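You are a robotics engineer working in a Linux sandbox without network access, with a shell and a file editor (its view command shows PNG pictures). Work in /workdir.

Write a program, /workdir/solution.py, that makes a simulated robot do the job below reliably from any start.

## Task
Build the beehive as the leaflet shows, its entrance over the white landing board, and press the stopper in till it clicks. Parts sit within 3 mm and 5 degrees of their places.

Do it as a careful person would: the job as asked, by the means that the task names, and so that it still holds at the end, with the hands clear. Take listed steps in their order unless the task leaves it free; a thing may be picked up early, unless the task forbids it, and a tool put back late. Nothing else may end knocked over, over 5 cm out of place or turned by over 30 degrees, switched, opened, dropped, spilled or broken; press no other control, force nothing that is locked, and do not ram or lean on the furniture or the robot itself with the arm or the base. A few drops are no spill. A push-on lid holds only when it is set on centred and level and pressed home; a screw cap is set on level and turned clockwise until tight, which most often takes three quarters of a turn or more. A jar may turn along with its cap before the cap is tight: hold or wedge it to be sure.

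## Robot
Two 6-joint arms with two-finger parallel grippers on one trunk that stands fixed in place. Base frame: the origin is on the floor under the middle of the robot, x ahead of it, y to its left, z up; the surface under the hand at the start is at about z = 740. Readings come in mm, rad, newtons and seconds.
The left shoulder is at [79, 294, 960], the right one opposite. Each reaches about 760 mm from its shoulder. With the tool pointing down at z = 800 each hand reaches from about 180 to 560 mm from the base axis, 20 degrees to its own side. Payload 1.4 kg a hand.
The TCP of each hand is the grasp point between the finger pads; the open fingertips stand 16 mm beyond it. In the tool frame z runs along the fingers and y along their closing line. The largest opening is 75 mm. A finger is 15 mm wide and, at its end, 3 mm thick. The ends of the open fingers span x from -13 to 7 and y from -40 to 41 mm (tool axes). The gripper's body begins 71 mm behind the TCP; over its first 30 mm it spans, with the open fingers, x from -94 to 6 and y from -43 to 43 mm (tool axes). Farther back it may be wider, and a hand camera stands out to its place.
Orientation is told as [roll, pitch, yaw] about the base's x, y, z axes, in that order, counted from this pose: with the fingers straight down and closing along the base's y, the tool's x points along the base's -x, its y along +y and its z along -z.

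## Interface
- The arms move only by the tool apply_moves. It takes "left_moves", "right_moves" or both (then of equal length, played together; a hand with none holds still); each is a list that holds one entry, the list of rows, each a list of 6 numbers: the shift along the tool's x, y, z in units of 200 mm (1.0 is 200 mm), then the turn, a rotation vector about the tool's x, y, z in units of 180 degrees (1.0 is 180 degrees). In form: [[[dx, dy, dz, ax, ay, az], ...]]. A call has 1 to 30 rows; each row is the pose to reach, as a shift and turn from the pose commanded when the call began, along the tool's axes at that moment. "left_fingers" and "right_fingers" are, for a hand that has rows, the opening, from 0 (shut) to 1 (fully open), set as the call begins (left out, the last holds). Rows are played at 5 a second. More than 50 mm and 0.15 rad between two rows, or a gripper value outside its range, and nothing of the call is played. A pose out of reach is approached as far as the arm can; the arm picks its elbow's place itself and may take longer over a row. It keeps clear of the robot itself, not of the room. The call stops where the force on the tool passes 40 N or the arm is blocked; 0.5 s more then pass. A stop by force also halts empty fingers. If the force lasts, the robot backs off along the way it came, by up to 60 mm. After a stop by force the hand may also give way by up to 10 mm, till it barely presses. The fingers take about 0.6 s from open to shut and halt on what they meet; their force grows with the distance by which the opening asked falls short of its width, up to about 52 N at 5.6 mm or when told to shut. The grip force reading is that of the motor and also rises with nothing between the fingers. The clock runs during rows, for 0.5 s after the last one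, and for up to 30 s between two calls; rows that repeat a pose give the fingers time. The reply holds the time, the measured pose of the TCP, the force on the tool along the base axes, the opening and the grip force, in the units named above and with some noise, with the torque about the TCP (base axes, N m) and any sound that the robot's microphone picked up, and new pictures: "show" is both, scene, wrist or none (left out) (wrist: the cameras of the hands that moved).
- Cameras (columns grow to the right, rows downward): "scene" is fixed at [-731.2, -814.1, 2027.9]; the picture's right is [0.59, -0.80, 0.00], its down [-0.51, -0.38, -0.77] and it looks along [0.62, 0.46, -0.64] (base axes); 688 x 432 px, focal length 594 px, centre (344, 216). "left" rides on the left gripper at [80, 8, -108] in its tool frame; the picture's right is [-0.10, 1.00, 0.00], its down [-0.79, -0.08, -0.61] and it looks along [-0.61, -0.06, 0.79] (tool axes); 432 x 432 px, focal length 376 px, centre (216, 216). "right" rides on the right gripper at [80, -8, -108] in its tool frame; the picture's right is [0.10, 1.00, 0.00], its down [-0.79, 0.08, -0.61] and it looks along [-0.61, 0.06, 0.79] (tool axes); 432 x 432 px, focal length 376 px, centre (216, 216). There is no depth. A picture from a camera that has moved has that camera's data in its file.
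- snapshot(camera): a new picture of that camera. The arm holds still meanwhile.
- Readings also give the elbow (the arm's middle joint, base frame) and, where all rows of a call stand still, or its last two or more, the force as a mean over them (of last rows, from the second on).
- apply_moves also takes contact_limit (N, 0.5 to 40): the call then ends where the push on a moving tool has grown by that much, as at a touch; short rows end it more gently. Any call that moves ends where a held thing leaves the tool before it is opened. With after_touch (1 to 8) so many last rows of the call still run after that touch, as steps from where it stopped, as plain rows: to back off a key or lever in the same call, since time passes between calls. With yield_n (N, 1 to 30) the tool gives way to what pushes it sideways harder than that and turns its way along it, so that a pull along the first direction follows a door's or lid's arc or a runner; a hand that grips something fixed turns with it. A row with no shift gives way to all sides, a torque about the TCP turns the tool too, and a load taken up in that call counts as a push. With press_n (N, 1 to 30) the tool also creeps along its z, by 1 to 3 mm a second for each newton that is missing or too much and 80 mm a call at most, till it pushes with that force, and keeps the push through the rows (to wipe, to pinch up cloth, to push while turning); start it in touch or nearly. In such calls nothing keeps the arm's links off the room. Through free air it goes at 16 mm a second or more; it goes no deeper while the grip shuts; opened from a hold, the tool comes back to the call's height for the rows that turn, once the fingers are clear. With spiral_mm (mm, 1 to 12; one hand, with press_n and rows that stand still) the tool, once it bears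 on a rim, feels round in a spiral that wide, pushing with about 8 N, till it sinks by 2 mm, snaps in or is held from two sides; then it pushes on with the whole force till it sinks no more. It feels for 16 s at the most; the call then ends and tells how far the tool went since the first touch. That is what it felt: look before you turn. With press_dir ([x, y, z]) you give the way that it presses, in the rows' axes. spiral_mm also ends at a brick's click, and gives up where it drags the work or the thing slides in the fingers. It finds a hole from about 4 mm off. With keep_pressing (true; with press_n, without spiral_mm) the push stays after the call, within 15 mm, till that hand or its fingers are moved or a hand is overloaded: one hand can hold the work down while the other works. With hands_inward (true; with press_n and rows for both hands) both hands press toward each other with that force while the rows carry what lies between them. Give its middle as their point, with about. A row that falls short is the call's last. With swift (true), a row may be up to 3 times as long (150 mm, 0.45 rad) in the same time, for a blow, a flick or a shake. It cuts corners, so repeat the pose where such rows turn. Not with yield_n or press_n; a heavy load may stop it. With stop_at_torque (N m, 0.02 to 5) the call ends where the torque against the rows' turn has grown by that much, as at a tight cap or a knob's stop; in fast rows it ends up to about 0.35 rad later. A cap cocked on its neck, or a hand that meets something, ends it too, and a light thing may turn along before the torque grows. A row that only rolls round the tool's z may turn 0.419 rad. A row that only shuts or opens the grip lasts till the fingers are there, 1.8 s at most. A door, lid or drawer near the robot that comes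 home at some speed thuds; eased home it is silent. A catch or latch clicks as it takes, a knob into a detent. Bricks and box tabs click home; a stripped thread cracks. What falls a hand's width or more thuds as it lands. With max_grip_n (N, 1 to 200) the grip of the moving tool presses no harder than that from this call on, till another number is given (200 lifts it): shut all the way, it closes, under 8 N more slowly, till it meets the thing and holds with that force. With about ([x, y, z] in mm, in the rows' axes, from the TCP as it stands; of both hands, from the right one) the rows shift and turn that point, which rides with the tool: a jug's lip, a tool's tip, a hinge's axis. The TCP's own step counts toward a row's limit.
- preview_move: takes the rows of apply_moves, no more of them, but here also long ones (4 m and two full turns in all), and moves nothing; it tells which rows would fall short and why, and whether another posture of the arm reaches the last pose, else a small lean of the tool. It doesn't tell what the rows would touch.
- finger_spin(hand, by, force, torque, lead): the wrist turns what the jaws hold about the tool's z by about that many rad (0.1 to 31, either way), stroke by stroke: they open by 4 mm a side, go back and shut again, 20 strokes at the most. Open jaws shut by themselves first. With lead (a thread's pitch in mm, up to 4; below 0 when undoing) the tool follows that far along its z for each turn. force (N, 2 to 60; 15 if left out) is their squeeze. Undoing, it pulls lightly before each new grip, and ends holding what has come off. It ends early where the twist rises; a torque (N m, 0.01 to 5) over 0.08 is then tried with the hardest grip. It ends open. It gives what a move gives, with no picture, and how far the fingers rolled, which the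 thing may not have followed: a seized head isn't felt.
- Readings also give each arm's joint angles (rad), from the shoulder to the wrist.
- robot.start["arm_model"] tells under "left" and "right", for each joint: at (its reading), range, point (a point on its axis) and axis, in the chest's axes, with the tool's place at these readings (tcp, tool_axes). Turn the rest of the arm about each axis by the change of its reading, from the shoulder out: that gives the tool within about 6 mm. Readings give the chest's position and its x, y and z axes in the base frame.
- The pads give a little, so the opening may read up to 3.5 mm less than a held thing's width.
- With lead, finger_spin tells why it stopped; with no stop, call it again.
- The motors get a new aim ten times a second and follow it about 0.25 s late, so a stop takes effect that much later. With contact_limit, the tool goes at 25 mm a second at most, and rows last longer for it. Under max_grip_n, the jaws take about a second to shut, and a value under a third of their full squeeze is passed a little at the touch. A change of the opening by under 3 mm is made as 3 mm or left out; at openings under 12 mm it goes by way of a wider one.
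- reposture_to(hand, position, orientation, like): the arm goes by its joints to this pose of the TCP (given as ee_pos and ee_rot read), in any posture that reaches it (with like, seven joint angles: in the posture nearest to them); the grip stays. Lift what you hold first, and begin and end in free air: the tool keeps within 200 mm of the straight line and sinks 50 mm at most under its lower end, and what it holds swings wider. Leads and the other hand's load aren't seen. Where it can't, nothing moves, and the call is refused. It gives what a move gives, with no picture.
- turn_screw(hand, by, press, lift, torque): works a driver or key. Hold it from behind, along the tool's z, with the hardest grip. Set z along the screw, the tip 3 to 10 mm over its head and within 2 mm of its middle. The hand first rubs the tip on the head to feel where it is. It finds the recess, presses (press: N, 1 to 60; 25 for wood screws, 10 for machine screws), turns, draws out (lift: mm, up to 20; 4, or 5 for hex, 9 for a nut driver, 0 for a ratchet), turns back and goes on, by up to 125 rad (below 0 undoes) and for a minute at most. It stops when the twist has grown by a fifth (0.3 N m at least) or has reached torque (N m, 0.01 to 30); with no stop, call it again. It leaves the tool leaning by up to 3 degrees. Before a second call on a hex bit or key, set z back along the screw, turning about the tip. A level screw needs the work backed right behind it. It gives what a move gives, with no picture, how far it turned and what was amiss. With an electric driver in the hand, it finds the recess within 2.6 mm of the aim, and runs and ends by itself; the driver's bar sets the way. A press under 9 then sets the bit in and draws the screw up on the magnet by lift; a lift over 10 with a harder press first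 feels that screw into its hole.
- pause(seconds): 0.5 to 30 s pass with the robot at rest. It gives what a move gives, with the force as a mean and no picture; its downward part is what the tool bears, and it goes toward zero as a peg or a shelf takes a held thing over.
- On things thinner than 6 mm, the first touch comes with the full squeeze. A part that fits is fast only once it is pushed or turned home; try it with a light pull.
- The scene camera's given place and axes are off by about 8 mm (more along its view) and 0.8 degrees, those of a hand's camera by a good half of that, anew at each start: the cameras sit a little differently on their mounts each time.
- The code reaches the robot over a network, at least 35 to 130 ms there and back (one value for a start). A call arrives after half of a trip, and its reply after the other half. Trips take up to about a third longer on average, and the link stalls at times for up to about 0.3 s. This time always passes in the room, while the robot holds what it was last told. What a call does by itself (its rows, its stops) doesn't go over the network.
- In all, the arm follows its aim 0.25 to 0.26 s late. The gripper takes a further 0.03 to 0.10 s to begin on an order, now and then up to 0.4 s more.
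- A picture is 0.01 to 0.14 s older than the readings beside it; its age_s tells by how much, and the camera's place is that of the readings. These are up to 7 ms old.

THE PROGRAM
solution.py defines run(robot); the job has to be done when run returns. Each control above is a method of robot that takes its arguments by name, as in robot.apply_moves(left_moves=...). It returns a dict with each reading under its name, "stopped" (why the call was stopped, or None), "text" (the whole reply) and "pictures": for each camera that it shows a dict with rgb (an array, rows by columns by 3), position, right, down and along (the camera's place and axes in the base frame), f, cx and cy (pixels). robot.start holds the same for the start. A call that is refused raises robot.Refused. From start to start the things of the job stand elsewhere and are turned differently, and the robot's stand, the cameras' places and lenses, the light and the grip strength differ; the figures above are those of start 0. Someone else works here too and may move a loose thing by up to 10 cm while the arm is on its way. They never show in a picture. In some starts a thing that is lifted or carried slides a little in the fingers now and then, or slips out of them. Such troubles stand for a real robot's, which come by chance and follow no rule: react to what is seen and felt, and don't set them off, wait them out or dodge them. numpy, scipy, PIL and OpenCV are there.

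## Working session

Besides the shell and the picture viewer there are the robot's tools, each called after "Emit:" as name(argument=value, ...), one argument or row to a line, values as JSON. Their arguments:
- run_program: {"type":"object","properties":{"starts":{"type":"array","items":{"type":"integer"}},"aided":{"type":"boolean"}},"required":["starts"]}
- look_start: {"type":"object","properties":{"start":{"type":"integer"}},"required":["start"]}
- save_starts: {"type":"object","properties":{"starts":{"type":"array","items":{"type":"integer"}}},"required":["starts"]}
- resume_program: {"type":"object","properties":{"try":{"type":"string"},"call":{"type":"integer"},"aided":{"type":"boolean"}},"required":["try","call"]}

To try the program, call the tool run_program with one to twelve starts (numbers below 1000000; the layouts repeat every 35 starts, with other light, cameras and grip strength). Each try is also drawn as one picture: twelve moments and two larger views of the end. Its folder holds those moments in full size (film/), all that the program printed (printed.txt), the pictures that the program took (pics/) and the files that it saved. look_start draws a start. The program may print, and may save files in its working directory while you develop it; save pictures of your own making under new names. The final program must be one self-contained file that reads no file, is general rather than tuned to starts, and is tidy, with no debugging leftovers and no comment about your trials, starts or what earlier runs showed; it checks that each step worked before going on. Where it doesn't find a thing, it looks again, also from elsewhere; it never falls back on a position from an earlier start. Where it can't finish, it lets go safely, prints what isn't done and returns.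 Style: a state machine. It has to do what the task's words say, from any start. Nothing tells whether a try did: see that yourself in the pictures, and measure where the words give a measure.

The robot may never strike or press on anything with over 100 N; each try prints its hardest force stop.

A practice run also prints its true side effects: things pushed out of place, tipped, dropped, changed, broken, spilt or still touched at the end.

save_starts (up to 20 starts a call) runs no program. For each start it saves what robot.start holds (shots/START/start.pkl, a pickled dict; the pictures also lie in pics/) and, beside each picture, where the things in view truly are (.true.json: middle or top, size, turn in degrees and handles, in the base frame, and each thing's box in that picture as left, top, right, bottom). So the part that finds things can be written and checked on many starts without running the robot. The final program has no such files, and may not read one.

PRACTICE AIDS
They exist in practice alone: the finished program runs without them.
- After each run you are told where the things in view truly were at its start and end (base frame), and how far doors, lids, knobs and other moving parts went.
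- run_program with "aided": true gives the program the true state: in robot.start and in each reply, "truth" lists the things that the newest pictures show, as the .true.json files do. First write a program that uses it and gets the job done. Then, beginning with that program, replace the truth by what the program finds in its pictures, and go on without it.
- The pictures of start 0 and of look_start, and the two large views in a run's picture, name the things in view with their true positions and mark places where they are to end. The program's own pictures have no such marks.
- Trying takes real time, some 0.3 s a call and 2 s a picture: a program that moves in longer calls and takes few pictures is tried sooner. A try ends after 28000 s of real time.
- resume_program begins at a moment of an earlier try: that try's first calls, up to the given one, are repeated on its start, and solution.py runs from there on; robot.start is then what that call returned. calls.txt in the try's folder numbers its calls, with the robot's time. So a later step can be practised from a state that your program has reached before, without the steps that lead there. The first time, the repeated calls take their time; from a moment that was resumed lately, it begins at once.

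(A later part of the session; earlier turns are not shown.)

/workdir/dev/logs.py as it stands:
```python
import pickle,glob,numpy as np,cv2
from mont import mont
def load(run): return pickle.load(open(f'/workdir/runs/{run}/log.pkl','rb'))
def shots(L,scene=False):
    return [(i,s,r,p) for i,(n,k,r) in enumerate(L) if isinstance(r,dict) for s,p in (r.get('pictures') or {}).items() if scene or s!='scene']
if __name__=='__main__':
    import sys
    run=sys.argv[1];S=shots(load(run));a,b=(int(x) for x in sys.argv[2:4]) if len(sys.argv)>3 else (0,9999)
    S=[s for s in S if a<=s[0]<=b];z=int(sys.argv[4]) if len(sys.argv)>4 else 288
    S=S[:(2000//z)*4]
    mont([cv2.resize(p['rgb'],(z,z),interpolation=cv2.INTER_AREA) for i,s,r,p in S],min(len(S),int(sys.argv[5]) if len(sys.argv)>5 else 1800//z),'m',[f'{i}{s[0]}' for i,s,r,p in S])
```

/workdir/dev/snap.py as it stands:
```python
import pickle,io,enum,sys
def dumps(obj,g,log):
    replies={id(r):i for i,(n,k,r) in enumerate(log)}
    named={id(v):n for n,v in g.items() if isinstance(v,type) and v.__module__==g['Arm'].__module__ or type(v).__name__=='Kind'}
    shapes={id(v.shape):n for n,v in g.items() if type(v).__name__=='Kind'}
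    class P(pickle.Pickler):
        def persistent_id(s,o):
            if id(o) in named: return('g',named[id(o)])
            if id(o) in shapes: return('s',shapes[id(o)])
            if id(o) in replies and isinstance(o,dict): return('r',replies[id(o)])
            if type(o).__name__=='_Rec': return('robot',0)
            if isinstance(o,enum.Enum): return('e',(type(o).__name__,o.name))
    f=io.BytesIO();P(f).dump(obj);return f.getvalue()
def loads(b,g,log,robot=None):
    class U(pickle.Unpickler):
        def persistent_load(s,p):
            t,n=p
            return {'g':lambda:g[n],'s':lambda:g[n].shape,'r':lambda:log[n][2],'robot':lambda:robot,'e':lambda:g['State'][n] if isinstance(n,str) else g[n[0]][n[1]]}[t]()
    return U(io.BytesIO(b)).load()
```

```bash
cd /workdir; cat dev/src/b_models.py; cat dev/harness.py
```

```text
# ---------------------------------------------------------------- shapes

AXES = np.eye(3)


class Shape:
    """The solids of a thing and points along its edges, in its own frame."""

    def __init__(self):
        self.boxes, self.rods, self.hulls, self.trim = np.zeros((0, 2, 3)), [], [], []
        self.points, self.tangents, self.edges = np.zeros((0, 3)), np.zeros((0, 3)), np.zeros(0, int)

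    def edge(self, points, tangents):
        self.edges = np.r_[self.edges, np.full(len(points), len(self.points))]
        self.tangents = np.vstack([self.tangents, np.broadcast_to(tangents, points.shape)])
        self.points = np.vstack([self.points, points])
        return self

    def wires(self, low, high):
        for a, b in itertools.combinations(cuboid(low, high), 2):
            if np.count_nonzero(b - a) == 1:
                count = int(1.9 * norm(b - a) ** 0.5) - 2
                self.edge(np.linspace(a, b, max(count, 1) + 2)[1:-1], unit(b - a))
        return self

    def ring(self, centre, radius, axis=Z):
        angle = np.linspace(0, 2 * np.pi, 4 * int(3 + radius / 3), endpoint=False)[:, None]
        u, v = AXES[(axis + 1) % 3], AXES[(axis + 2) % 3]
        points = centre + radius * (np.cos(angle) * u + np.sin(angle) * v)
        for arc in np.split(np.c_[points, np.cos(angle) * v - np.sin(angle) * u], 4):
            self.edge(arc[:, :3], arc[:, 3:])
        return self

    def solid(self, low, high, painted=True):
        self.boxes = np.vstack([self.boxes, [[low, high]]])
        (self.hulls if painted else self.trim).append(cuboid(low, high))
        return self

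    def box(self, low, high, painted=True):
        return self.solid(low, high, painted).wires(low, high)

    def rod(self, foot, radius, length, axis=Z, painted=True):
        foot = np.array(foot, float)
        self.rods.append((foot, radius, length, axis))
        rim = Shape().ring(foot, radius, axis).points
        (self.hulls if painted else self.trim).append(np.vstack([rim, rim + length * AXES[axis]]))
        return self

    def bounds(self):
        return np.array([self.points.min(0), self.points.max(0)])

    def radius(self):
        return norm(self.points, axis=1).max()

    def solids(self):
        return self.hulls + self.trim

    def outline(self, eye):
        """Edge points, their directions and edge numbers, with the flanks of round solids."""
        points, tangents, edges = [self.points], [self.tangents], [self.edges]
        for foot, radius, length, axis in self.rods:
            toward = (eye - foot) * (1 - AXES[axis])
            cosine = min(radius / (norm(toward) + 1e-9), 1)
            along = np.linspace(0, length, int(length / 4) + 4)[1:-1, None] * AXES[axis]
            for side in (-1, 1):
                out = cosine * unit(toward) + side * np.sqrt(1 - cosine ** 2) * np.cross(AXES[axis], unit(toward))
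                edges.append(np.full(len(along), sum(map(len, points))))
                points.append(foot + radius * out + along)
                tangents.append(np.tile(AXES[axis], (len(along), 1)))
        return np.vstack(points), np.vstack(tangents), np.concatenate(edges)

    def hides(self, eye, points, inset):
        """Which points the solids, shrunk by an inset, hide from the eye."""
        rays = points - eye + 1e-7
        near, far = ((self.boxes[:, k, None] + sign * inset - eye) / rays for k, sign in ((0, 1), (1, -1)))
        spans = list(zip(np.minimum(near, far).max(2), np.maximum(near, far).min(2)))
        for foot, radius, length, axis in self.rods:
            start, flat = (eye - foot) * (1 - AXES[axis]), rays * (1 - AXES[axis])
            a, b = (flat ** 2).sum(1), flat @ start
            root = np.sqrt(np.maximum(b * b - a * (start @ start - (radius - inset) ** 2), 0))
            ends = (foot[axis] + np.array([[inset], [length - inset]]) - eye[axis]) / rays[:, axis]
            spans.append((np.maximum((-b - root) / a, ends.min(0)), np.minimum((root - b) / a, ends.max(0))))
        return np.any([(enter < leave) & (enter < 1) & (leave > 0) for enter, leave in spans], axis=0)

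    def distance(self, points):
        """From points to the nearest solid; below zero inside one."""
        gaps = [np.maximum(low - points, points - high) for low, high in self.boxes]
        for foot, radius, length, axis in self.rods:
            along = (points - foot)[:, axis]
            gaps.append(np.c_[norm((points - foot) * (1 - AXES[axis]), axis=1) - radius,
                              np.maximum(-along, along - length)])
        return np.min([norm(np.maximum(gap, 0), axis=1) + np.minimum(gap.max(1), 0) for gap in gaps], axis=0)


def pegged(shape, height):
    for corner in (-60, 60):
        shape.rod((corner, corner, height), 4, 8, painted=False)
    return shape


def hive_box(height):
    outer, inner, foot, top = 69.85, 50.15, 0.3, height - 0.35
    shape = Shape()
    for half in (outer, inner):
        shape.wires((-half, -half, foot), (half, half, top))
    for near, far in ((-outer, -inner), (inner, outer)):
        shape.solid((near, -outer, foot), (far, outer, top)).solid((-outer, near, foot), (outer, far, top))
    return pegged(shape, top)


def peg_spots(height):
    return [np.array([(c, c, height + 3), (c * 0.7, c, height), (c, c * 0.7, height)]) for c in (-60, 60)]


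def hole_spots(y):
    return [np.array([(0, y, 25), (-14, y, 33), (14, y, 33)])]


# ---------------------------------------------------------------- the kit

@dataclass(eq=False)
class Kind:
    """A kind of thing. Its frame has z up from its underside and the hive's front toward -y."""
    name: str
    colour: str
    shape: Shape
    turns: int = 1          # equal positions in one turn about z; 0 if it is round
    spots: tuple = ()       # marks that tell its quarter turns apart: a point and two beside it
    holds: tuple = ()       # where to take it: the fingertips' place, their bearing, its width, a penalty
    depth: float = 0.0      # how far it travels into its seat
    entry: tuple = (0, 0, -1)
    mass: float = 0.01      # kg
    back: tuple = None      # where a fingertip can push it home
    core: tuple = None      # the middle of a part that topples easily
    rests: tuple = (0,)     # the turns about x, in degrees, in which it can lie
    leans: tuple = ()       # turns from which it falls into one of these

    def spins(self):
        """The turns about its way in that leave it looking the same."""
        if self.entry[Y]:
            return shift(self.core) @ turn(Y, np.arange(4) * np.pi / 2) @ inv(shift(self.core))
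        return turn(Z, np.linspace(0, 2 * np.pi, self.turns or 24, endpoint=False))

    def stance(self, degrees, axis=0.0):
        """Its pose on the level of the origin, with its middle over it, when tipped about a level axis."""
        pose = turn(Z, axis) @ turn(X, rad(degrees)) @ turn(Z, -axis) @ shift(-self.shape.bounds().mean(0))
        return lift(self.shape.points[:, Z].min() - carry(pose, self.shape.points)[:, Z].min()) @ pose


def both_ways(place, bearing, width, penalty=0.0):
    return [(place, bearing, width, penalty), (place, bearing + np.pi, width, penalty)]


FLOOR = Kind("hive floor", "dark",
             pegged(Shape().box((-83.8, -83.8, 0.3), (83.8, 83.8, 27.7)), 27.7)
             .box((-30.1, -114.3, 16), (30.1, -83.8, 25.8), False),
             spots=peg_spots(28) + [np.array([(0, -102, 25), (-55, -108, 25), (55, -108, 25)])])
NEST = Kind("yellow nest box", "yellow",
            hive_box(50).box((-50.15, -49.9, 34.2), (-43.2, 49.9, 41.2), False)
            .box((43.2, -49.9, 34.2), (50.15, 49.9, 41.2), False)
            .ring((0, -69.85, 24.5), 7.5, Y).ring((0, -50.15, 24.5), 7.5, Y),
            spots=peg_spots(50) + hole_spots(-70) + hole_spots(-50), depth=9, mass=0.29,
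            holds=both_ways((0, 60, 24), 0, 20) + both_ways((0, -60, 24), 0, 20, 0.3))
BROOD = Kind("green brood box", "green", hive_box(50), turns=2, spots=peg_spots(50), depth=9, mass=0.29,
             holds=both_ways((0, 60, 24), 0, 20) + both_ways((60, 0, 24), np.pi / 2, 20))
HONEY = Kind("blue honey box", "blue",
             hive_box(36).box((-50.15, -37.9, 0.4), (50.15, 37.9, 5.3), False)
             .rod((-24, 0, 5.3), 18.8, 6.5, painted=False).ring((-24, 0, 11.8), 18.8).ring((-24, 0, 11.8), 14.85)
             .rod((24, 0, 5.3), 18.8, 6.5, painted=False).ring((24, 0, 11.8), 18.8).ring((24, 0, 11.8), 14.85),
             turns=2, spots=peg_spots(36), depth=9, mass=0.23,
             holds=both_ways((0, 60, 10), 0, 20) + both_ways((60, 0, 15), np.pi / 2, 20, 0.3))
ROOF = Kind("red hive roof", "red",
            Shape().box((-75.8, -75.8, 0.4), (75.8, 75.8, 17.9)).ring((0, 0, 17.8), 8.3)
            .box((-54.85, -59.5, 17.9), (-37.5, 59.5, 35.5)).box((37.5, -59.5, 17.9), (54.85, 59.5, 35.5)),
            turns=2, depth=9, mass=0.27,
            holds=both_ways((46, 0, 20), np.pi / 2, 18))
DIVIDER = Kind("brood divider", "pale",
               Shape().box((-48.7, -48.7, 0.3), (48.7, 48.7, 6)).box((-6.75, -31.4, 6), (6.75, 31.4, 23.7))
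               .ring((-26, 0, 6), 13.9).ring((26, 0, 6), 13.9),
               turns=2, depth=8, mass=0.04,
               holds=[((0, 0, 8.5), np.pi / 2, 14, 0), ((0, 0, 8.5), 0, 63, 2.5)])
SPOUT = Kind("entrance spout", "brown",
             Shape().box((-12.8, -19.7, 0.4), (12.8, -0.3, 25.5)).ring((0, -19.7, 13), 4, Y)
             .rod((0, -0.3, 13), 6.9, 17.9, Y).ring((0, 17.6, 13), 6.8, Y),
             depth=18, entry=(0, 1, 0), back=(0, -20, 17), core=(0, -10, 13), rests=(0, 90), leans=(12, 25),
             holds=(both_ways((0, -11, 5), np.pi / 2, 26) + [((0, -16, 10), np.pi / 2, 26, 0.4)]
                    + both_ways((0, -1, 4), 0, 38, 1.5)))
CUP = Kind("feeder cup", "orange",
           Shape().rod((0, 0, 0.3), 13.95, 26.4).ring((0, 0, 0.3), 13.9).ring((0, 0, 26.7), 14).ring((0, 0, 26.7), 11),
           turns=0, depth=6.5, core=(0, 0, 13.5), rests=(0, 90, 180), leans=(12, 25, 105, 120),
           holds=[((0, 0, 9.5), 0, 28, 0)])
STOPPER = Kind("vent stopper", "pale",
               Shape().rod((0, 0, 11.1), 13, 14.8).rod((0, 0, 0.1), 7.6, 11)
               .ring((0, 0, 25.9), 12.9).ring((0, 0, 11.1), 12.9).ring((0, 0, 0.1), 6.8),
               turns=0, depth=11, back=(0, 0, 26), core=(0, 0, 18.5), rests=(0, 60, 90, 180),
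               leans=(8, 15, 105, 120),
               holds=[((0, 0, 13.5), 0, 26, 0)])
HOLDER = Kind("stopper holder", "dark", Shape().box((-24, -24, 0), (24, 24, 16)).ring((0, 0, 16), 9.2), turns=4)
JAR = Kind("honey jar", "orange",
           Shape().rod((0, 0, 4), 29.5, 86).ring((0, 0, 4), 28).ring((0, 0, 80), 30).ring((0, 0, 90), 30), turns=0)
LEAFLET = Kind("leaflet", "white", Shape().box((-210, 0, 0), (210, 20, 297)))
LEAFLET_LEAN = rad(27)

# The leaflet's order: each part, the part that takes it, and its seat in that part's frame.
ASSEMBLY = ((NEST, FLOOR, (0, 0, 28)), (SPOUT, NEST, (0, -70, 11.7)), (DIVIDER, NEST, (0, 0, 41.5)),
            (BROOD, NEST, (0, 0, 50)), (HONEY, BROOD, (0, 0, 50)), (CUP, HONEY, (-24, 0, 5.4)),
            (CUP, HONEY, (24, 0, 5.4)), (ROOF, HONEY, (0, 0, 36)), (STOPPER, ROOF, (0, 0, 7)))

# The robot's own base plate, trunk and shoulders.
TRUNK = (Shape().box((-50, -440, 770), (163, 440, 859)).box((-60, -60, 770), (60, 60, 1500))
         .rod((70, 300, 845), 56, 185).rod((70, -300, 845), 56, 185))

# Cuts through a finger: height along the tool, front, back, thickness.
FINGER = ((16, -5, 7, 2), (-10, -27, 7, 6.3), (-32, -50, 7, 15.5), (-52, -92, 7, 23), (-61, -94, 7, 23))
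CAMERA_CORNERS = ((87, -96), (101, -114), (72, -137), (58, -119))
PAD = np.array([-1.0, 0.0, 8.0])
SHUT_TIP = np.array([1.0, 0.0, 16.0])
FINGERTIP = np.array([5.0, 2.2, 14.4])


def finger_solids(opening, side):
    cuts = [np.array([(x, side * (opening / 2 + y), z) for x in (front, back) for y in (0, thick)])
            for z, front, back, thick in FINGER]
    return [np.vstack(pair) for pair in zip(cuts, cuts[1:])]


def hand_solids(opening):
    """Convex pieces of the gripper in the tool frame: fingers, then carriers and rail."""
    half = max(opening / 2 + 23, 36)
    return (finger_solids(opening, -1) + finger_solids(opening, 1)
            + [cuboid((-94, -half, -71), (7, half, -61)), cuboid((-94, -43, -101), (7, 43, -71))])


# Balls round the gripper's motor, the camera and its stick: centre in the tool frame, radius.
HAND_BALLS = np.array([(-44, 0, -112, 36), (-44, 0, -145, 36), (80, 0, -116, 18), (45, 0, -128, 17), (10, 0, -130, 20)])


def arm_spheres(frames):
    """Centres and radii of balls that cover an arm from its shoulder to the back of its hand."""
    places = [frame[..., None, :3, 3] for frame in frames]
    balls = [(places[1] + np.linspace(0, 1, 6)[:, None] * (places[2] - places[1]), 48),
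             (carry(frames[2], np.linspace((55, 0, 60), LINKS[2], 5)), 42), (places[4], 42)]
    return (np.concatenate([centres for centres, _ in balls] + [carry(frames[6], HAND_BALLS[:, :3])], -2),
            np.concatenate([np.full(centres.shape[-2], radius) for centres, radius in balls] + [HAND_BALLS[:, 3]]))


def hand_points(opening):
    """Points over the gripper in the tool frame, with the room to keep round each."""
    cuts, points = np.array(FINGER[::-1], float), []
    for z in (16, 10, 3, -4, -12, -21, -32, -46, -61):
        front, back, thick = (np.interp(z, cuts[:, 0], cuts[:, k]) for k in (1, 2, 3))
        points += [(x, side * (opening / 2 + y), z, 1 + max(-z, 0) / 12)
                   for x in np.linspace(front, back, 2 + int((back - front) / 20))
                   for y in (0, thick) for side in (-1, 1)]
    half = max(opening / 2 + 23, 43)
    points += [(x, y, z, 7) for x in np.linspace(-94, 7, 5) for y in np.linspace(-half, half, 5) for z in (-71, -98)]
    points += [(x, y, z, 4) for x, z in CAMERA_CORNERS for y in (-20, 0, 20)]
    return np.array(points)


# ---------------------------------------------------------------- DEV HARNESS
import pickle as _pk, time as _tm, traceback as _tb, sys as _sys, os as _os, glob as _gl
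_sys.path.insert(0, '/workdir/dev')
import snap as _snap
np.set_printoptions(precision=1, suppress=True, linewidth=200)
D6 = np.array([1, 1, 1, 57.3, 57.3, 57.3])
KN = [k.name for k, _, _ in ASSEMBLY] + ["hive floor"]
class _Rec:
    def __init__(s, robot):
        s.r = robot; s.start = robot.start; s.Refused = robot.Refused; s.log = [('start', {}, robot.start)]; s.truth = {}; s._note(robot.start); s.snaps = {}; s.b = None
    def _note(s, r):
        got = {}
        for t in r.get('truth') or []: got.setdefault(t['name'], []).append(t)
        b = getattr(s, 'b', None) if 'b' in s.__dict__ else None
        for n, ts in got.items():
            s.__dict__.setdefault('ever', {}).setdefault(n, [])
            for t in ts:
                if b is not None and s.ever[n] and n in KN and min([norm(np.subtract(t['centre'], u)) for u in s.ever[n]] + [999]) > 4 and not any(a.load and a.load.kind.name == n for a in b.scene.arms) and not any(u.kind.name == n for u in b.scene.hive()[1:]) and not (b.leg and b.leg.base and b.part.kind.name == n and norm(b.leg.goal()[:2, 3] - t['centre'][:2]) < 8):
                    print('   ELSEWHERE call', len(s.log) - 1, n, t['centre'], t['yaw'], t['tilt'], 'was', s.ever[n][-1:])
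                if not s.ever[n] or min(norm(np.subtract(t['centre'], u)) for u in s.ever[n]) > 1: s.ever[n].append(t['centre'])
        s.truth.update(got); s.fresh = got; s.clock = r.get('clock')
    def __getattr__(s, n):
        def f(**k):
            try: r = getattr(s.r, n)(**k)
            except s.Refused as e:
                s.log.append((n, k, str(e))); print('   REFUSED', e); raise
            s.log.append((n, k, r)); s._note(r)
            t = [l for l in r['text'].split('\n') if ('of reach' in l or not l.startswith(('left', 'right', 'chest', 'clock'))) and l.strip()]
            t = [l.replace('hand out of reach, approached as far as the arm can', 'OOR').replace('the commanded pose is now the measured one', '')[:130] for l in t if not l.startswith('stops so far')]
            if t: print('   NOTE call', len(s.log) - 1, *t)
            return r
        return f
View.__getstate__ = lambda s: {k: (np.packbits(v) if k == 'blocked' else v) for k, v in s.__dict__.items() if k not in ('rgb', 'tint', 'grain')}
View.__setstate__ = lambda s, d: s.__dict__.update(d, blocked=np.unpackbits(d['blocked']).reshape(432, 432) > 0)
_observe = Scene.observe
def _obs(self, arm, *a, **k):
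    if REC.b is not None: REC.snaps['look', len(REC.log) - 1] = _snap.dumps((REC.b, arm, a), globals(), REC.log)
    return _observe(self, arm, *a, **k)
Scene.observe = _obs
def _resume(robot):
    if not robot.start['clock']: return None
    for d in open('/workdir/dev/resume.txt').read().split():
        d = '/workdir/runs/' + d; log = _pk.load(open(d + '/log.pkl', 'rb')); snaps = _pk.load(open(d + '/snaps.pkl', 'rb'))
        c = [(abs(log[i][2]['clock'] - robot.start['clock']) + sum(norm(np.subtract(log[i][2][s + '_ee_pos'], robot.start[s + '_ee_pos'])) for s in ('left', 'right')), i) for k, i in snaps if k == 'state']
        e, i = min(c)
        if e < 12:
            print('resumed', d, i, round(e, 1)); REC.log[:] = log[:i + 1]
            for n, k, r in REC.log: isinstance(r, dict) and REC._note(r)
            return _snap.loads(snaps['state', i], globals(), REC.log, REC)
    raise Exception('no snapshot')
def run(robot):
    global REC
    REC = _Rec(robot); out = _sys.stdout; _sys.stdout = open('out.txt', 'w', buffering=1); t = _tm.time()
    try:
        got = _resume(robot)
        if got: got[0].run(got[1])
        else: Builder(REC).run()
    except Exception: _tb.print_exc(file=_sys.stdout)
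    print('real', round(_tm.time() - t), 'cpu', round(_tm.process_time()), 'sim', REC.clock, 'calls', len(REC.log), 'pics', sum(len(r.get('pictures') or {}) for n, k, r in REC.log if isinstance(r, dict)))
    _sys.stdout = out; _pk.dump(REC.log, open('log.pkl', 'wb')); _pk.dump(REC.snaps, open('snaps.pkl', 'wb'))
    print(''.join(open('out.txt').readlines()[-2:])[-200:])

DEBUG = 1
def TRACE(b, state):
    REC.b = b; i = len(REC.log) - 1
    if ('state', i) not in REC.snaps: REC.snaps['state', i] = _snap.dumps((b, state), globals(), REC.log)
    print('%s #%d t=%.0f %s' % (state.name, i, REC.clock, b.part.kind.name if b.part and state.name == 'APPROACH' else ''))
    if len(REC.log) > 900: raise Exception('too long')
def TRUTH(b):
    try:
        ts = REC.fresh.get(b.part.kind.name); base = REC.truth[b.leg.base.kind.name][0]
        t = min(ts, key=lambda t: norm(np.subtract(t['centre'], b.part.pose[:3, 3])))
        def P(t): return shift(np.r_[t['centre'][:2], t['centre'][2] - t['size'][2] / 2]) @ turn(Z, rad(t['yaw'])) @ shift([0, {'hive floor': 15, 'entrance spout': 1}.get(t['name'], 0), 0])
        Pb = P(base); Pb = min((Pb @ turn(Z, k * np.pi) for k in (0, 1)), key=lambda p: norm(p[:3, :3] - b.leg.base.pose[:3, :3]))
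        return '| true %s yaw %d tilt %s' % ((inv(b.leg.place) @ inv(Pb) @ P(t))[:3, 3].round(1), (t['yaw'] - base['yaw'] + 90) % 180 - 90, t.get('tilt'))
    except Exception as e: return ''
_TRACE = TRACE
def TRACE(b, state):
    _TRACE(b, state)
    stop = open('/workdir/dev/stop.txt').read().split()
    if stop and state.name == stop[0] and len(REC.log) > int(stop[1]): raise SystemExit_()
class SystemExit_(Exception): pass

_carry = Builder.carry
def _carry2(self):
    want = open('/workdir/dev/inject.txt').read().split(); done = self.__dict__.setdefault('injected', set()); key = self.part.kind.name.split()[-1]
    if self.part.kind in (NEST, BROOD, HONEY): key = self.part.kind.colour
    rng = np.random.default_rng(int(abs(REC.start['left_ee_pos'][0] * 10 + REC.start['right_ee_pos'][1] * 1000)) + len(done))
    if key in want and key not in done:
        done.add(key); arm = self.leg.arm
        path = self.planner.path(arm, arm.solve(lift(30) @ self.tool_for(self.depth() + 8)), arm.opening)[0]
        self.retire(self.scene.other(arm))
        n = int(np.clip(rng.uniform(0, 11), 1, len(path) - 5))
        arm.follow(path[:n], 0.7); z = self.part.pose[:3, 3]
        arm.follow(path[n:n + 3], 0.7, opening=self.leg.width + 8); arm.set_fingers(0)
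        print('INJECT drop', key, z)
        return State.LOST
    if 'move' + key in want and 'move' + key not in done and self.leg.base is not WORLD:
        done.add('move' + key); a = rng.uniform(0, 6.28); d = rng.uniform(40, 95) * np.array([np.cos(a), np.sin(a), 0])
        f = self.scene.floor; f.local = shift(d) @ f.local @ turn(Z, rng.uniform(-0.1, 0.1))
        print('INJECT move', key, d)
    return _carry(self)
Builder.carry = _carry2
```

```bash
cd /workdir; grep -n "" runs/037_start60/out.txt | sed -n 1,70p | cut -c1-200; echo; grep -n "" runs/037_start59/out.txt | tail -60 | cut -c1-200
```

```text
1:SURVEY #0 t=0 
2:CHOOSE #16 t=27 
3:EXAMINE #16 t=27 
4:CHOOSE #17 t=42 
5:  plan cost 3.2 left tilt 0 hold 0 to seat
6:APPROACH #17 t=42 yellow nest box
7:  seen SEEN [-0.3  0.3  0.1  0.  -0.  -0. ]
8:  seen SEEN [-0.   0.7  0.1  0.  -0.  -0. ]
9:GRASP #22 t=53 
10:  off grip SEEN [ 0.1 -0.1  0.7  0.2 -0.  -0.1]
11:  in hand SEEN 19.7 [-0.3  0.1 -0.3 -0.1  0.1  0.1]
12:CARRY #24 t=56 
13:INJECT drop yellow [304.8 239.7 816.4]
14:LOST #27 t=62 
15:CHOOSE #29 t=65 
16:EXAMINE #29 t=65 
17:CHOOSE #30 t=97 
18:  plan cost 3.2 left tilt 0 hold 0 to seat
19:APPROACH #30 t=97 yellow nest box
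20:  seen SEEN [-0.1  0.1  0.   0.   0.  -0. ]
21:  seen SEEN [-0.1  0.   0.   0.   0.   0. ]
22:GRASP #36 t=109 
23:  off grip SEEN [ 0.8 -0.2  0.9  0.   0.   0. ]
24:  in hand SEEN 19.7 [-0.3  0.  -0.4 -0.3 -0.2  0.1]
25:CARRY #38 t=113 
26:  carried True [-50.   86.6  15. ] SEEN ['S'] [ 0.   0.   0.  -0.  -0.   0.1]
27:  allows margin 0.40 room 21.9
28:ALIGN #40 t=118 
29:  align  S H [-0.1 -0.9 11.9 -0.   0.4 -0.2] +- [0.6 0.4 0.7] | true [ 1. -1. 10.] yaw 0 tilt 1
30:  allows margin 0.41 room 21.6
31:INSERT #42 t=121 
32:  mouth [ 0.7 -0.7  2.3 -0.3 -0.1 -0.2] | true [1. 0. 1.] yaw 0 tilt 1
33:  home [ 0.2  0.8  1.4  0.1 -0.1 -0.1] | true [1. 0. 0.] yaw 0 tilt 0
34:RELEASE #44 t=127 
35:CHECK #47 t=133 
36:  check ['S'] [-0.7  0.4  2.6  0.2  0.3 -0.2] | true [1. 0. 0.] yaw 0 tilt 0
37:133 s: the yellow nest box is in its place.
38:CHOOSE #47 t=133 
39:  plan cost 20.6 right tilt 42 hold 4 to [ 330.9 -125.5]
40:APPROACH #47 t=133 entrance spout
41:  seen SEEN [10.7  1.4 -0.  -0.  -0.   1. ]
42:  seen SEEN [ 4.8 -0.7  0.  -0.  -0.  -0.5]
43:GRASP #56 t=159 
44:  off grip SEEN [ 3.3 -2.4  3.2  0.1  0.3 -0. ]
45:  in hand SEEN 38.5 [ 0.1  0.1  0.  -0.5  0.1  0. ]
46:CARRY #58 t=163 
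47:ALIGN #59 t=168 
48:  align  S None [-5.3  1.8  4.6  0.1 -0.2  0.4] +- [2.2 1.9 0.4] 
49:INSERT #61 t=172 
50:RELEASE #62 t=174 
51:CHOOSE #65 t=179 
52:  plan cost 5.0 right tilt 22 hold 2 to seat
53:APPROACH #65 t=179 entrance spout
54:  seen SEEN [ 0.2  0.1  0.1 -0.   0.  -0. ]
55:  seen SEEN [ 0.3  0.1  0.1 -0.   0.  -0.1]
56:GRASP #71 t=193 
57:  off grip SEEN [-0.9  1.3 -0.5 -0.1 -0.1  0. ]
58:  in hand SEEN 25.2 [-0.5  0.2  0.1 -0.   0.   0.1]
59:CARRY #73 t=196 
60:  carried True [0. 0. 0.] SEEN ['S', 'S'] [ 0.1 -0.3 -0.   0.  -0.   0.1]
61:  allows margin 0.88 room -2.9
62:ALIGN #74 t=200 
63:  align  S S [ -0.5 -23.   -0.5  -0.2  -0.4   0.2] +- [0.2 0.6 0.4] | true [  0.  -22.   -0.7] yaw 0 tilt 1
64:  allows margin 0.89 room -3.5
65:INSERT #76 t=204 
66:  mouth [ 0.7 -8.8 -0.1  0.9  0.1 -0.5] | true [ 0.  -8.  -0.7] yaw 0 tilt 2
67:  home [-0.3 -0.9 -0.2 -0.6 -0.2  0.3] | true [ 0.   1.  -0.7] yaw 0 tilt 1
68:RELEASE #78 t=210 
69:CHECK #81 t=215 
70:  check ['G', 'G', 'G', 'G'] [-0.4 -0.8 -0.2 -0.6 -0.3  0.1] | true [ 0.9 -8.  -2.7] yaw 3 tilt 16

203:  tight path -11.7 room -5.0 False
204:CHOOSE #190 t=524 
205:  plan cost 16.1 left tilt 48 hold 0 to seat
206:APPROACH #190 t=524 feeder cup
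207:  tight path -11.7 room -5.0 False
208:CHOOSE #190 t=524 
209:  plan cost 17.8 left tilt 48 hold 0 to seat
210:APPROACH #190 t=524 feeder cup
211:  tight path -11.7 room -5.0 False
212:CHOOSE #190 t=524 
213:  plan cost 19.5 left tilt 48 hold 0 to seat
214:APPROACH #190 t=524 feeder cup
215:  tight path -11.7 room -5.0 False
216:CHOOSE #190 t=524 
217:  plan cost 21.2 left tilt 48 hold 0 to seat
218:APPROACH #190 t=524 feeder cup
219:  tight path -11.7 room -5.0 False
220:CHOOSE #190 t=524 
221:  plan cost 22.9 left tilt 48 hold 0 to seat
222:APPROACH #190 t=524 feeder cup
223:  tight path -11.7 room -5.0 False
224:CHOOSE #190 t=524 
225:  plan cost 24.6 left tilt 48 hold 0 to seat
226:APPROACH #190 t=524 feeder cup
227:  tight path -11.7 room -5.0 False
228:CHOOSE #190 t=524 
229:  plan cost 26.3 left tilt 48 hold 0 to seat
230:APPROACH #190 t=524 feeder cup
231:  tight path -11.7 room -5.0 False
232:CHOOSE #190 t=524 
233:  plan cost 28.0 left tilt 48 hold 0 to seat
234:APPROACH #190 t=524 feeder cup
235:  tight path -11.7 room -5.0 False
236:CHOOSE #190 t=524 
237:  plan cost 29.7 left tilt 48 hold 0 to seat
238:APPROACH #190 t=524 feeder cup
239:  tight path -11.7 room -5.0 False
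240:CHOOSE #190 t=524 
241:  plan cost 31.4 left tilt 48 hold 0 to seat
242:APPROACH #190 t=524 feeder cup
243:  tight path -11.7 room -5.0 False
244:CHOOSE #190 t=524 
245:  plan cost 33.1 left tilt 48 hold 0 to seat
246:APPROACH #190 t=524 feeder cup
247:  tight path -11.7 room -5.0 False
248:CHOOSE #190 t=524 
249:  plan cost 34.8 left tilt 48 hold 0 to seat
250:APPROACH #190 t=524 feeder cup
251:  tight path -11.7 room -5.0 False
252:CHOOSE #190 t=524 
253:  plan cost 36.5 left tilt 48 hold 0 to seat
254:APPROACH #190 t=524 feeder cup
255:  tight path -11.7 room -5.0 False
256:CHOOSE #190 t=524 
257:  plan cost 38.2 left tilt 48 hold 0 to seat
258:APPROACH #190 t=524 feeder cup
259:Not done: the feeder cup is not in its place.
260:Not done: the red hive roof is not in its place.
261:Not done: the vent stopper is not in its place.
262:real 1005 cpu 162 sim 558.5 calls 193 pics 100
```

```bash
cd /workdir/dev; cat t_look.py; cat env.py; ls ../runs/037_start60/pics | head -80 | tr '\n' ' '; sed -n 70,90p ../runs/037_start60/out.txt | cut -c1-200
```

```text
"""t_look.py RUN call... [-z zoom] [-c x,y,size] [-d]: replay looks and draw"""
from env import *
import env,argparse
p=argparse.ArgumentParser();p.add_argument('run');p.add_argument('calls',type=int,nargs='+');p.add_argument('-z',type=float,default=1.4);p.add_argument('-c',default='0,0,432');p.add_argument('-d',action='store_true');p.add_argument('-n',type=int,default=3);p.add_argument('-r',action='store_true')
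A=p.parse_args();x,y,w=map(int,A.c.split(','));ims=[];labs=[];env.DEBUG=2*A.d
for i in A.calls:
    i=max(j for k,j in rundata(A.run)[1] if k=='look' and j<=i)
    b,arm,a=snapshot(A.run,'look',i);v=View(arm);ver=b.scene.observe(arm,*a).verdicts;b.scene.mask_hands(v)
    print(i,{t.kind.name.split()[-2 if 'box' in t.kind.name else -1]:s.name for t,s in ver.items() if s.name!='HIDDEN'})
    im=draw(v,[] if A.r else [(t.shape,v.before(t.pose)) for t in b.scene.known()],z=A.z,mask=not A.r);z=A.z
    ims.append(im[int(y*z):int(y*z)+int(w*z),int(x*z):int(x*z)+int(w*z)]);labs.append(str(i))
mont(ims,min(A.n,len(ims)),'m',labs)
import sys,glob,os;sys.path.insert(0,'/workdir/dev')
for _f in sorted(glob.glob('/workdir/dev/src/*.py')): exec(compile(open(_f).read(),_f,'exec'))
from logs import *
import json
np.set_printoptions(precision=2,suppress=True,linewidth=170)
KINDS={k.name:k for k in(FLOOR,NEST,BROOD,HONEY,ROOF,DIVIDER,SPOUT,CUP,STOPPER,HOLDER,JAR)};KINDS['sealed honey jar']=JAR
def truepose(t):
    off={'hive floor':15,'entrance spout':0.5}.get(t['name'],0)
    return shift(np.r_[t['centre'][:2],t['foot_top_z'][0]])@turn(Z,rad(t['yaw']))@shift([0,off,0])
def draw(pic,items,z=2,mask=True):
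    im=np.clip(pic.rgb,0,255).astype(np.uint8)
    if mask: im[pic.blocked]=im[pic.blocked]//2+np.uint8([60,0,60])
    im=cv2.resize(im,None,fx=z,fy=z,interpolation=cv2.INTER_CUBIC)
    for k,(sh,X_) in enumerate(items):
        for u in pic.outline(sh,X_,[o for j,o in enumerate(items) if j!=k])[1]: cv2.circle(im,tuple(((u+0.5)*z*16-8).round().astype(int)),int(8*z),(0,255,255),-1,cv2.LINE_AA,4)
    return im
import snap,functools
View.__setstate__ = lambda s, d: s.__dict__.update(d, blocked=np.unpackbits(d['blocked']).reshape(432, 432) > 0)
D6=np.array([1,1,1,57.3,57.3,57.3])
@functools.lru_cache(3)
def rundata(run): return load(run),pickle.load(open(f'/workdir/runs/{run}/snaps.pkl','rb'))
def snapshot(run,kind,i):
    L,S=rundata(run);return snap.loads(S[kind,i],globals(),L)
000_left.json 000_left.png 000_right.json 000_right.png 000_scene.json 000_scene.png 003_right.json 003_right.png 005_right.json 005_right.png 006_right.json 006_right.png 007_right.json 007_right.png 008_right.json 008_right.png 010_right.json 010_right.png 014_left.json 014_left.png 015_left.json 015_left.png 016_left.json 016_left.png 017_left.json 017_left.png 019_left.json 019_left.png 020_left.json 020_left.png 021_left.json 021_left.png 023_left.json 023_left.png 026_left.json 026_left.png 028_left.json 028_left.png 031_left.json 031_left.png 037_left.json 037_left.png 039_left.json 039_left.png 041_left.json 041_left.png 043_left.json 043_left.png 046_left.json 046_left.png 047_left.json 047_left.png 050_left.json 050_left.png 051_left.json 051_left.png 055_left.json 055_left.png 058_left.json 058_left.png 061_left.json 061_left.png 066_right.json 066_right.png 068_right.json 068_right.png 071_right.json 071_right.png 072_right.json 072_right.png 073_right.json 073_right.png 076_right.json 076_right.png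 080_right.json 080_right.png 085_right.json 085_right.png 086_right.json 086_right.png   check ['G', 'G', 'G', 'G'] [-0.4 -0.8 -0.2 -0.6 -0.3  0.1] | true [ 0.9 -8.  -2.7] yaw 3 tilt 16
LOST #84 t=223 
CHOOSE #86 t=226 
FIND #86 t=226 
CHOOSE #107 t=267 
FIND #107 t=267 
CHOOSE #126 t=304 
FIND #126 t=304 
CHOOSE #145 t=342 
FIND #145 t=342 
CHOOSE #164 t=378 
FIND #164 t=378 
CHOOSE #187 t=424 
FIND #187 t=424 
Not done: the entrance spout is not in its place.
Not done: the brood divider is not in its place.
Not done: the green brood box is not in its place.
Not done: the blue honey box is not in its place.
Not done: the feeder cup is not in its place.
Not done: the feeder cup is not in its place.
Not done: the red hive roof is not in its place.
```

```bash
cd /workdir/dev; python3 t_look.py 037_start60 76 78 81 82 83 84 | tail -30
```

```text
76 {'spout': 'SEEN', 'nest': 'SEEN', 'floor': 'SEEN'}
78 {'spout': 'SEEN', 'nest': 'SEEN', 'floor': 'SEEN'}
81 {'nest': 'SEEN', 'floor': 'SEEN', 'spout': 'GONE'}
82 {'nest': 'SEEN', 'floor': 'SEEN', 'spout': 'GONE'}
83 {'nest': 'SEEN', 'floor': 'SEEN', 'spout': 'GONE'}
84 {'nest': 'SEEN', 'floor': 'SEEN', 'spout': 'GONE'}
```

View /workdir/pics/m.png

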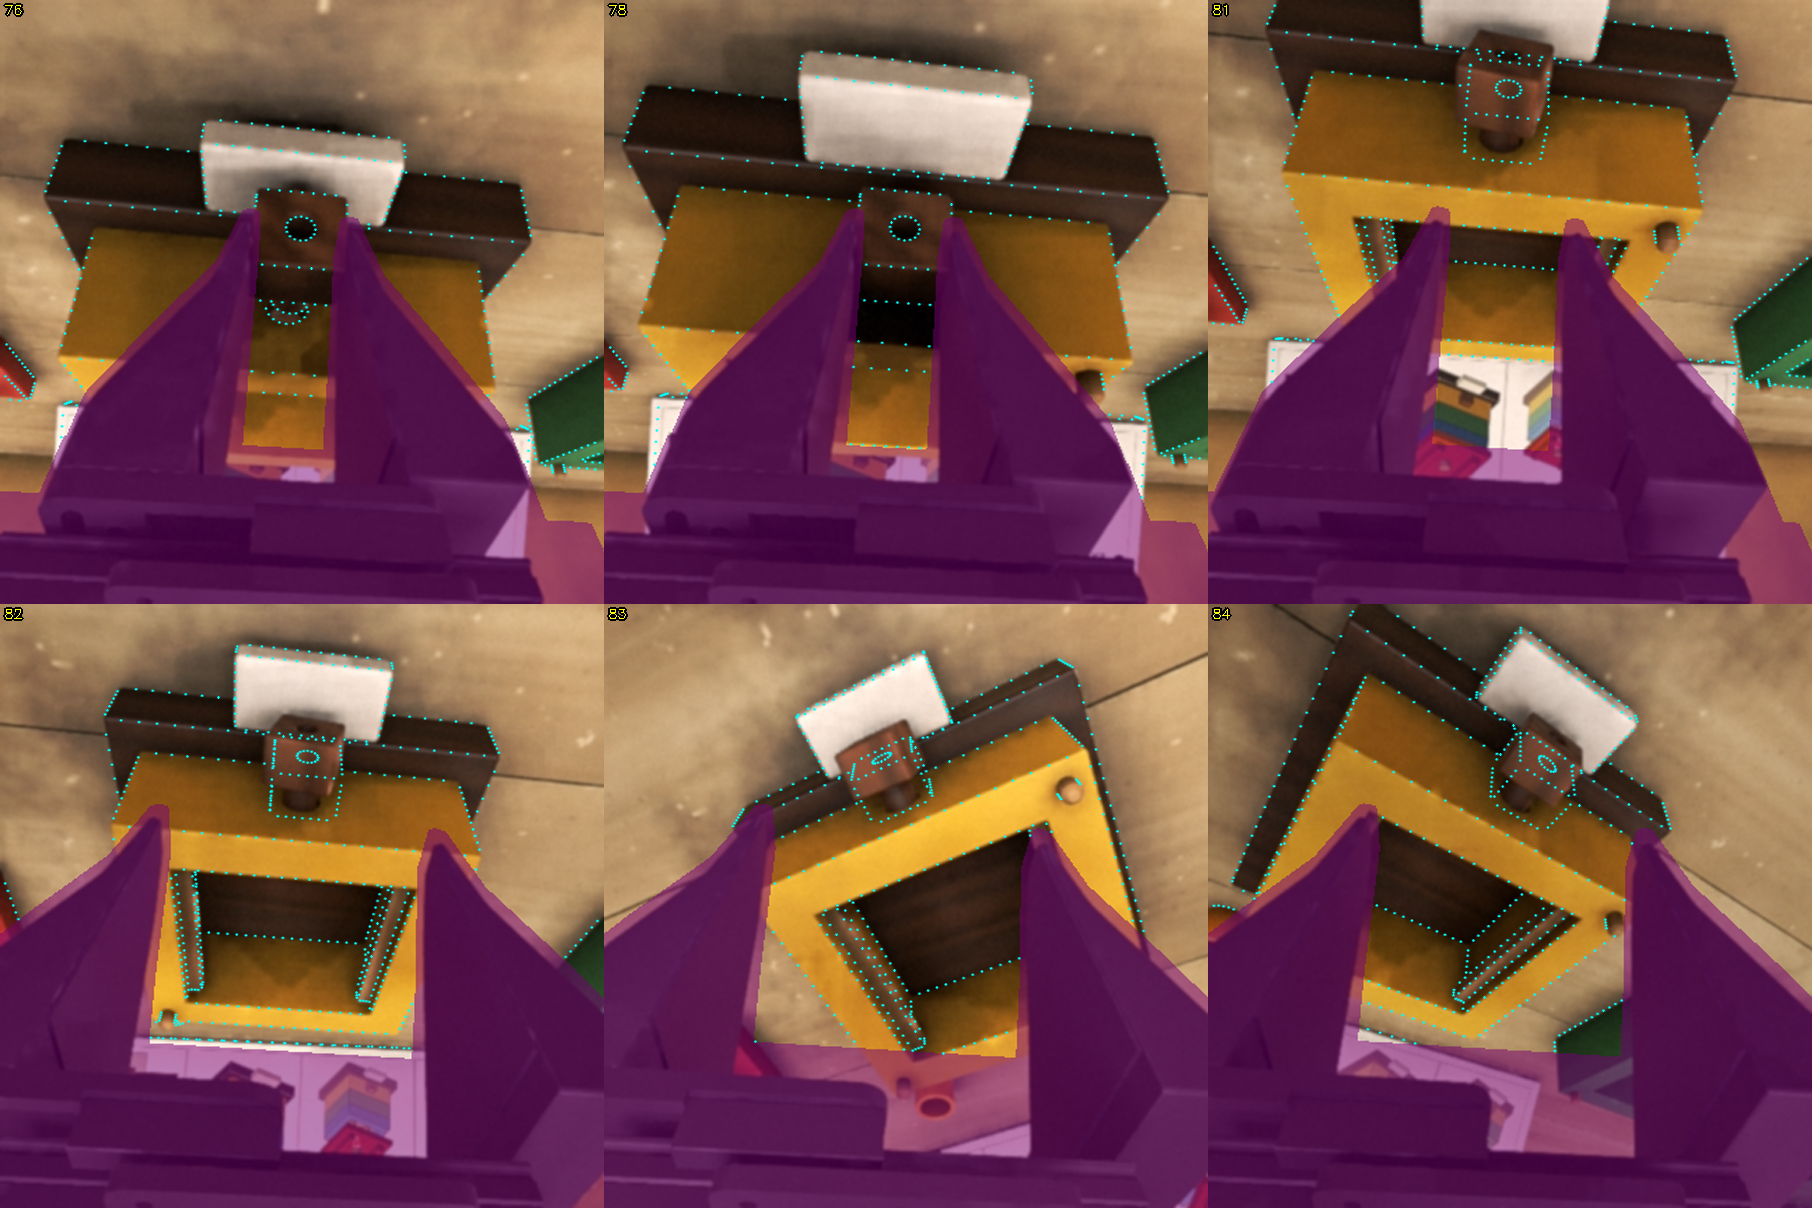

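```bash
cd /workdir/dev; cat > t_tmp.py <<'E'
from env import *
L=load('037_start60')
for i in range(75,83):
    n,k,r=L[i]
    print(i,r['clock'],{a:b for a,b in k.items() if 'moves' not in a},len(k.get('right_moves',[[]])[0]),r['right_ee_pos'],r['right_ee_rot'],r['right_grip_width'],r['right_finger_force'],r['right_ft_force'],r.get('heard'))
    for t in r.get('truth') or []:
        if t['name'] in('entrance spout','yellow nest box'): print('     ',t['name'],t['centre'],t['yaw'],t['tilt'])
    print('     ',[l for l in r['text'].split('\n') if not l.startswith(('left','right','chest','clock')) and l.strip()])
E
python3 t_tmp.py; grep -h "check" ../runs/03[2-7]*/out.txt | grep -v "tilt 0" | awk '{print}' | cut -c1-150 | head -40
```

```text
75 201.3 {'show': 'none'} 4 [284.3, 55.9, 808.1] [0.024, -0.358, -0.077] 25.2 55.8 [0.7, 0.8, 4.6] None
      yellow nest box [392.0, 62.0, 798.0] -90.0 0
      entrance spout [300.0, 64.0, 795.0] -90.0 2
      []
76 203.7 {'show': 'wrist'} 9 [285.3, 53.8, 806.0] [0.016, -0.358, -0.075] 25.2 56.3 [0.1, 0.9, -0.5] None
      yellow nest box [392.0, 62.0, 798.0] -90.0 0
      entrance spout [299.0, 62.0, 792.0] -90.0 1
      []
77 207.2 {'show': 'none'} 14 [298.9, 53.0, 805.8] [0.026, -0.377, -0.091] 25.2 56.5 [-2.7, -2.3, -2.2] None
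      yellow nest box [392.0, 62.0, 798.0] -90.0 0
      entrance spout [313.0, 62.0, 792.0] -90.0 2
      []
78 210.2 {'show': 'wrist'} 12 [308.7, 53.9, 806.7] [0.026, -0.36, -0.08] 25.2 55.5 [-3.5, -0.4, -0.6] None
      yellow nest box [392.0, 62.0, 798.0] -90.0 0
      entrance spout [322.0, 62.0, 792.0] -90.0 1
      []
79 211.7 {'show': 'none'} 4 [307.6, 52.7, 806.4] [0.023, -0.354, -0.077] 25.2 56.0 [-2.0, -1.4, -0.6] None
      yellow nest box [392.0, 62.0, 798.0] -90.0 0
      entrance spout [321.0, 62.0, 792.0] -90.0 1
      []
80 213.4 {'show': 'none', 'right_fingers': 0.4666666666666667} 5 [307.8, 54.7, 807.0] [0.031, -0.354, -0.079] 35.1 0.0 [1.1, 2.6, -0.6] None
      yellow nest box [392.0, 62.0, 798.0] -90.0 0
      entrance spout [313.0, 61.0, 790.0] -88.0 13
      []
81 215.2 {'show': 'wrist'} 6 [308.8, 55.0, 861.0] [0.028, -0.353, -0.076] 35.1 0.2 [-1.6, -1.1, -3.7] None
      yellow nest box [392.0, 62.0, 798.0] -90.0 0
      entrance spout [313.0, 61.0, 790.0] -87.0 16
      []
82 217.3 {'show': 'wrist', 'right_fingers': 1.0} 5 [293.1, 50.7, 873.8] [0.005, -0.119, -0.084] 75.0 0.1 [5.0, 8.6, 1.2] None
      yellow nest box [392.0, 62.0, 798.0] -90.0 0
      entrance spout [313.0, 61.0, 790.0] -87.0 16
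      []
  check ['S'] [ 0.6 -2.5 -1.4 -0.8 -0.9 -0.1] | true [-0.  -1.2 -1.7] yaw 0 tilt 3
  check ['S'] [ 0.7 -0.6 -0.9  2.5 -1.   0.2] | true [ 0.  -0.2 -1.7] yaw 0 tilt 4
  check ['S'] [-1.2 -3.  -1.2  0.3  0.9  0.2] | true [-1.  -2.  -1.7] yaw 0 tilt 3
  check ['S'] [-0.8 -1.5 -1.9  1.1  0.8  0.5] | true [-0.  -1.  -1.7] yaw 0 tilt 5
  check ['S'] [-0.3 -3.4 -0.2 -0.7  0.9  0.7] | true [-0.3 -2.7 -1.7] yaw 0 tilt 4
  check ['S'] [-0.6  0.6 -1.5  3.5  1.3  0.8] | true [-0.8  0.4 -1.7] yaw 0 tilt 4
  check ['S'] [ 0.8 -0.4 -0.3  0.2 -0.6  0.1] | true [ 0.6 -0.2 -1.7] yaw 0 tilt 3
  check ['S'] [ 0.1 -1.8 -1.6  0.2 -1.6  0.1] | true [-0.8 -0.  -1.7] yaw 0 tilt 3
  check ['S'] [ 0.1 -0.1 -1.4  3.4 -1.   0. ] | true [ 0.2 -0.  -1.7] yaw 0 tilt 4
  check ['S'] [ 0.3 -0.9 -1.3 -0.  -0.2 -0.2] | true [ 0.6 -0.2 -1.7] yaw 0 tilt 3
  check ['S'] [ 0.9 -3.8 -0.9  1.2 -1.8  0.9] | true [ 0.1 -3.1 -1.7] yaw 0 tilt 4
  check ['S'] [ 1.  -0.7 -1.7  2.7 -1.4 -0.5] | true [ 0.6 -0.2 -1.7] yaw 0 tilt 3
  check ['S'] [ 0.  -0.4  0.3  0.   0.1  0.3] | true [ 0.7 -1.  -1.7] yaw 0 tilt 3
  check ['S'] [ 0.  -2.6 -0.4  0.2  0.6  0. ] | true [ 0.3 -0.1 -1.7] yaw 0 tilt 3
  check ['S'] [ 0.  -0.9 -0.9  2.4  0.1 -0.4] | true [ 0.3 -0.1 -1.7] yaw 0 tilt 3
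  check ['S'] [ 0.6 -2.  -1.4 -0.6 -0.3 -0.4] | true [-0.  -1.2 -1.7] yaw 0 tilt 4
  check ['S'] [ 0.6 -0.5 -1.   2.6  0.  -0.1] | true [ 0.  -0.2 -1.7] yaw 0 tilt 3
  check ['S'] [-1.  -1.5 -1.6 -0.1  1.8 -0.3] | true [-0.4 -1.7 -1.7] yaw -74 tilt 91
  check ['S'] [-0.8 -1.5 -1.4  0.5  1.3 -1. ] | true [-1.3  0.  -1.7] yaw 69 tilt 89
  check ['S'] [ 0.3 -1.6 -1.4  1.2  1.7  0.2] | true [ 0.5 -1.  -1.7] yaw 0 tilt 3
  check ['S'] [-0.1 -0.1 -1.4  3.6  0.6  0.7] | true [-0.6 -0.2 -1.7] yaw 0 tilt 4
  check ['S'] [ 0.5 -2.2 -1.2  2.2  1.   0.2] | true [ 2.4 -0.4 -1.7] yaw -74 tilt 89
  check ['S'] [ 0.8 -0.3 -2.8  2.6  1.5 -1.2] | true [ 2.2 -0.1 -1.7] yaw -51 tilt 87
  check ['S'] [ 1.1 -1.7 -0.3  0.  -1.5 -0.1] | true [ 0.5 -2.1 -1.7] yaw 0 tilt 177
  check ['S'] [ 0.7 -1.3 -1.1  1.1 -1.1 -0.3] | true [ 0.5 -2.1 -1.7] yaw 0 tilt 177
  check ['S'] [ 0.4 -1.9 -1.7 -0.5  0.1  0.2] | true [ 1.  -0.6 -1.7] yaw 0 tilt 4
  check ['S'] [-0.4 -0.3 -2.1  2.8  2.   1. ] | true [ 1.  -0.6 -1.7] yaw 0 tilt 7
  check ['S'] [ 0.5 -1.5 -1.2 -0.5 -1.1 -0.1] | true [ 0.2 -3.1 -1.7] yaw 0 tilt 177
  check ['S'] [-0.1 -0.9 -1.5  0.  -0.2 -0.2] | true [-1.5  0.  -1.7] yaw 0 tilt 3
  check ['S'] [-0.6 -0.1 -1.2  0.3  0.2 -0. ] | true [-0.1 -0.4  0.1] yaw 51 tilt 180
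  check ['S'] [ 0.1 -1.4 -0.3  1.8  0.4 -0. ] | true [-0.8  0.4 -1.7] yaw 0 tilt 3
  check ['S'] [ 0.2 -1.  -1.3  0.4 -1.9 -0.2] | true [ 0.5 -3.1 -1.7] yaw 0 tilt 177
  check ['S'] [ 0.3 -1.3 -2.2 -0.2  0.1 -0.1] | true [ 1.  -0.6 -1.7] yaw 0 tilt 3
  check ['S'] [-0.6 -1.4 -1.3 -0.3 -0.9  1.1] | true [-0.7 -1.  -1.7] yaw 0 tilt 4
  check ['S'] [ 0.8 -0.6 -0.8 -0.  -0.6  0.1] | true [-0.  -1.2 -1.7] yaw 0 tilt 3
  check ['S'] [-0.3 -0.4 -0.1 -0.7 -0.2 -0. ] | true [-0.3 -0.1  0.1] yaw -37 tilt 180
  check ['S'] [-0.2 -1.  -2.6 -0.3 -1.2 -0.6] | true [ 0.3 -1.  -1.7] yaw 0 tilt 3
  check ['S'] [ 0.2 -2.4 -1.   0.  -0.2  0.3] | true [ 0.  -1.2 -1.7] yaw 0 tilt 3
  check ['S'] [ 0.1 -0.9 -1.6  1.4  0.1  0.6] | true [-0.  -0.2 -1.7] yaw 0 tilt 3
  check ['S'] [ 0.5 -0.9 -1.  -0.5 -0.4  0.3] | true [ 1.   0.  -1.7] yaw 0 tilt 3
```

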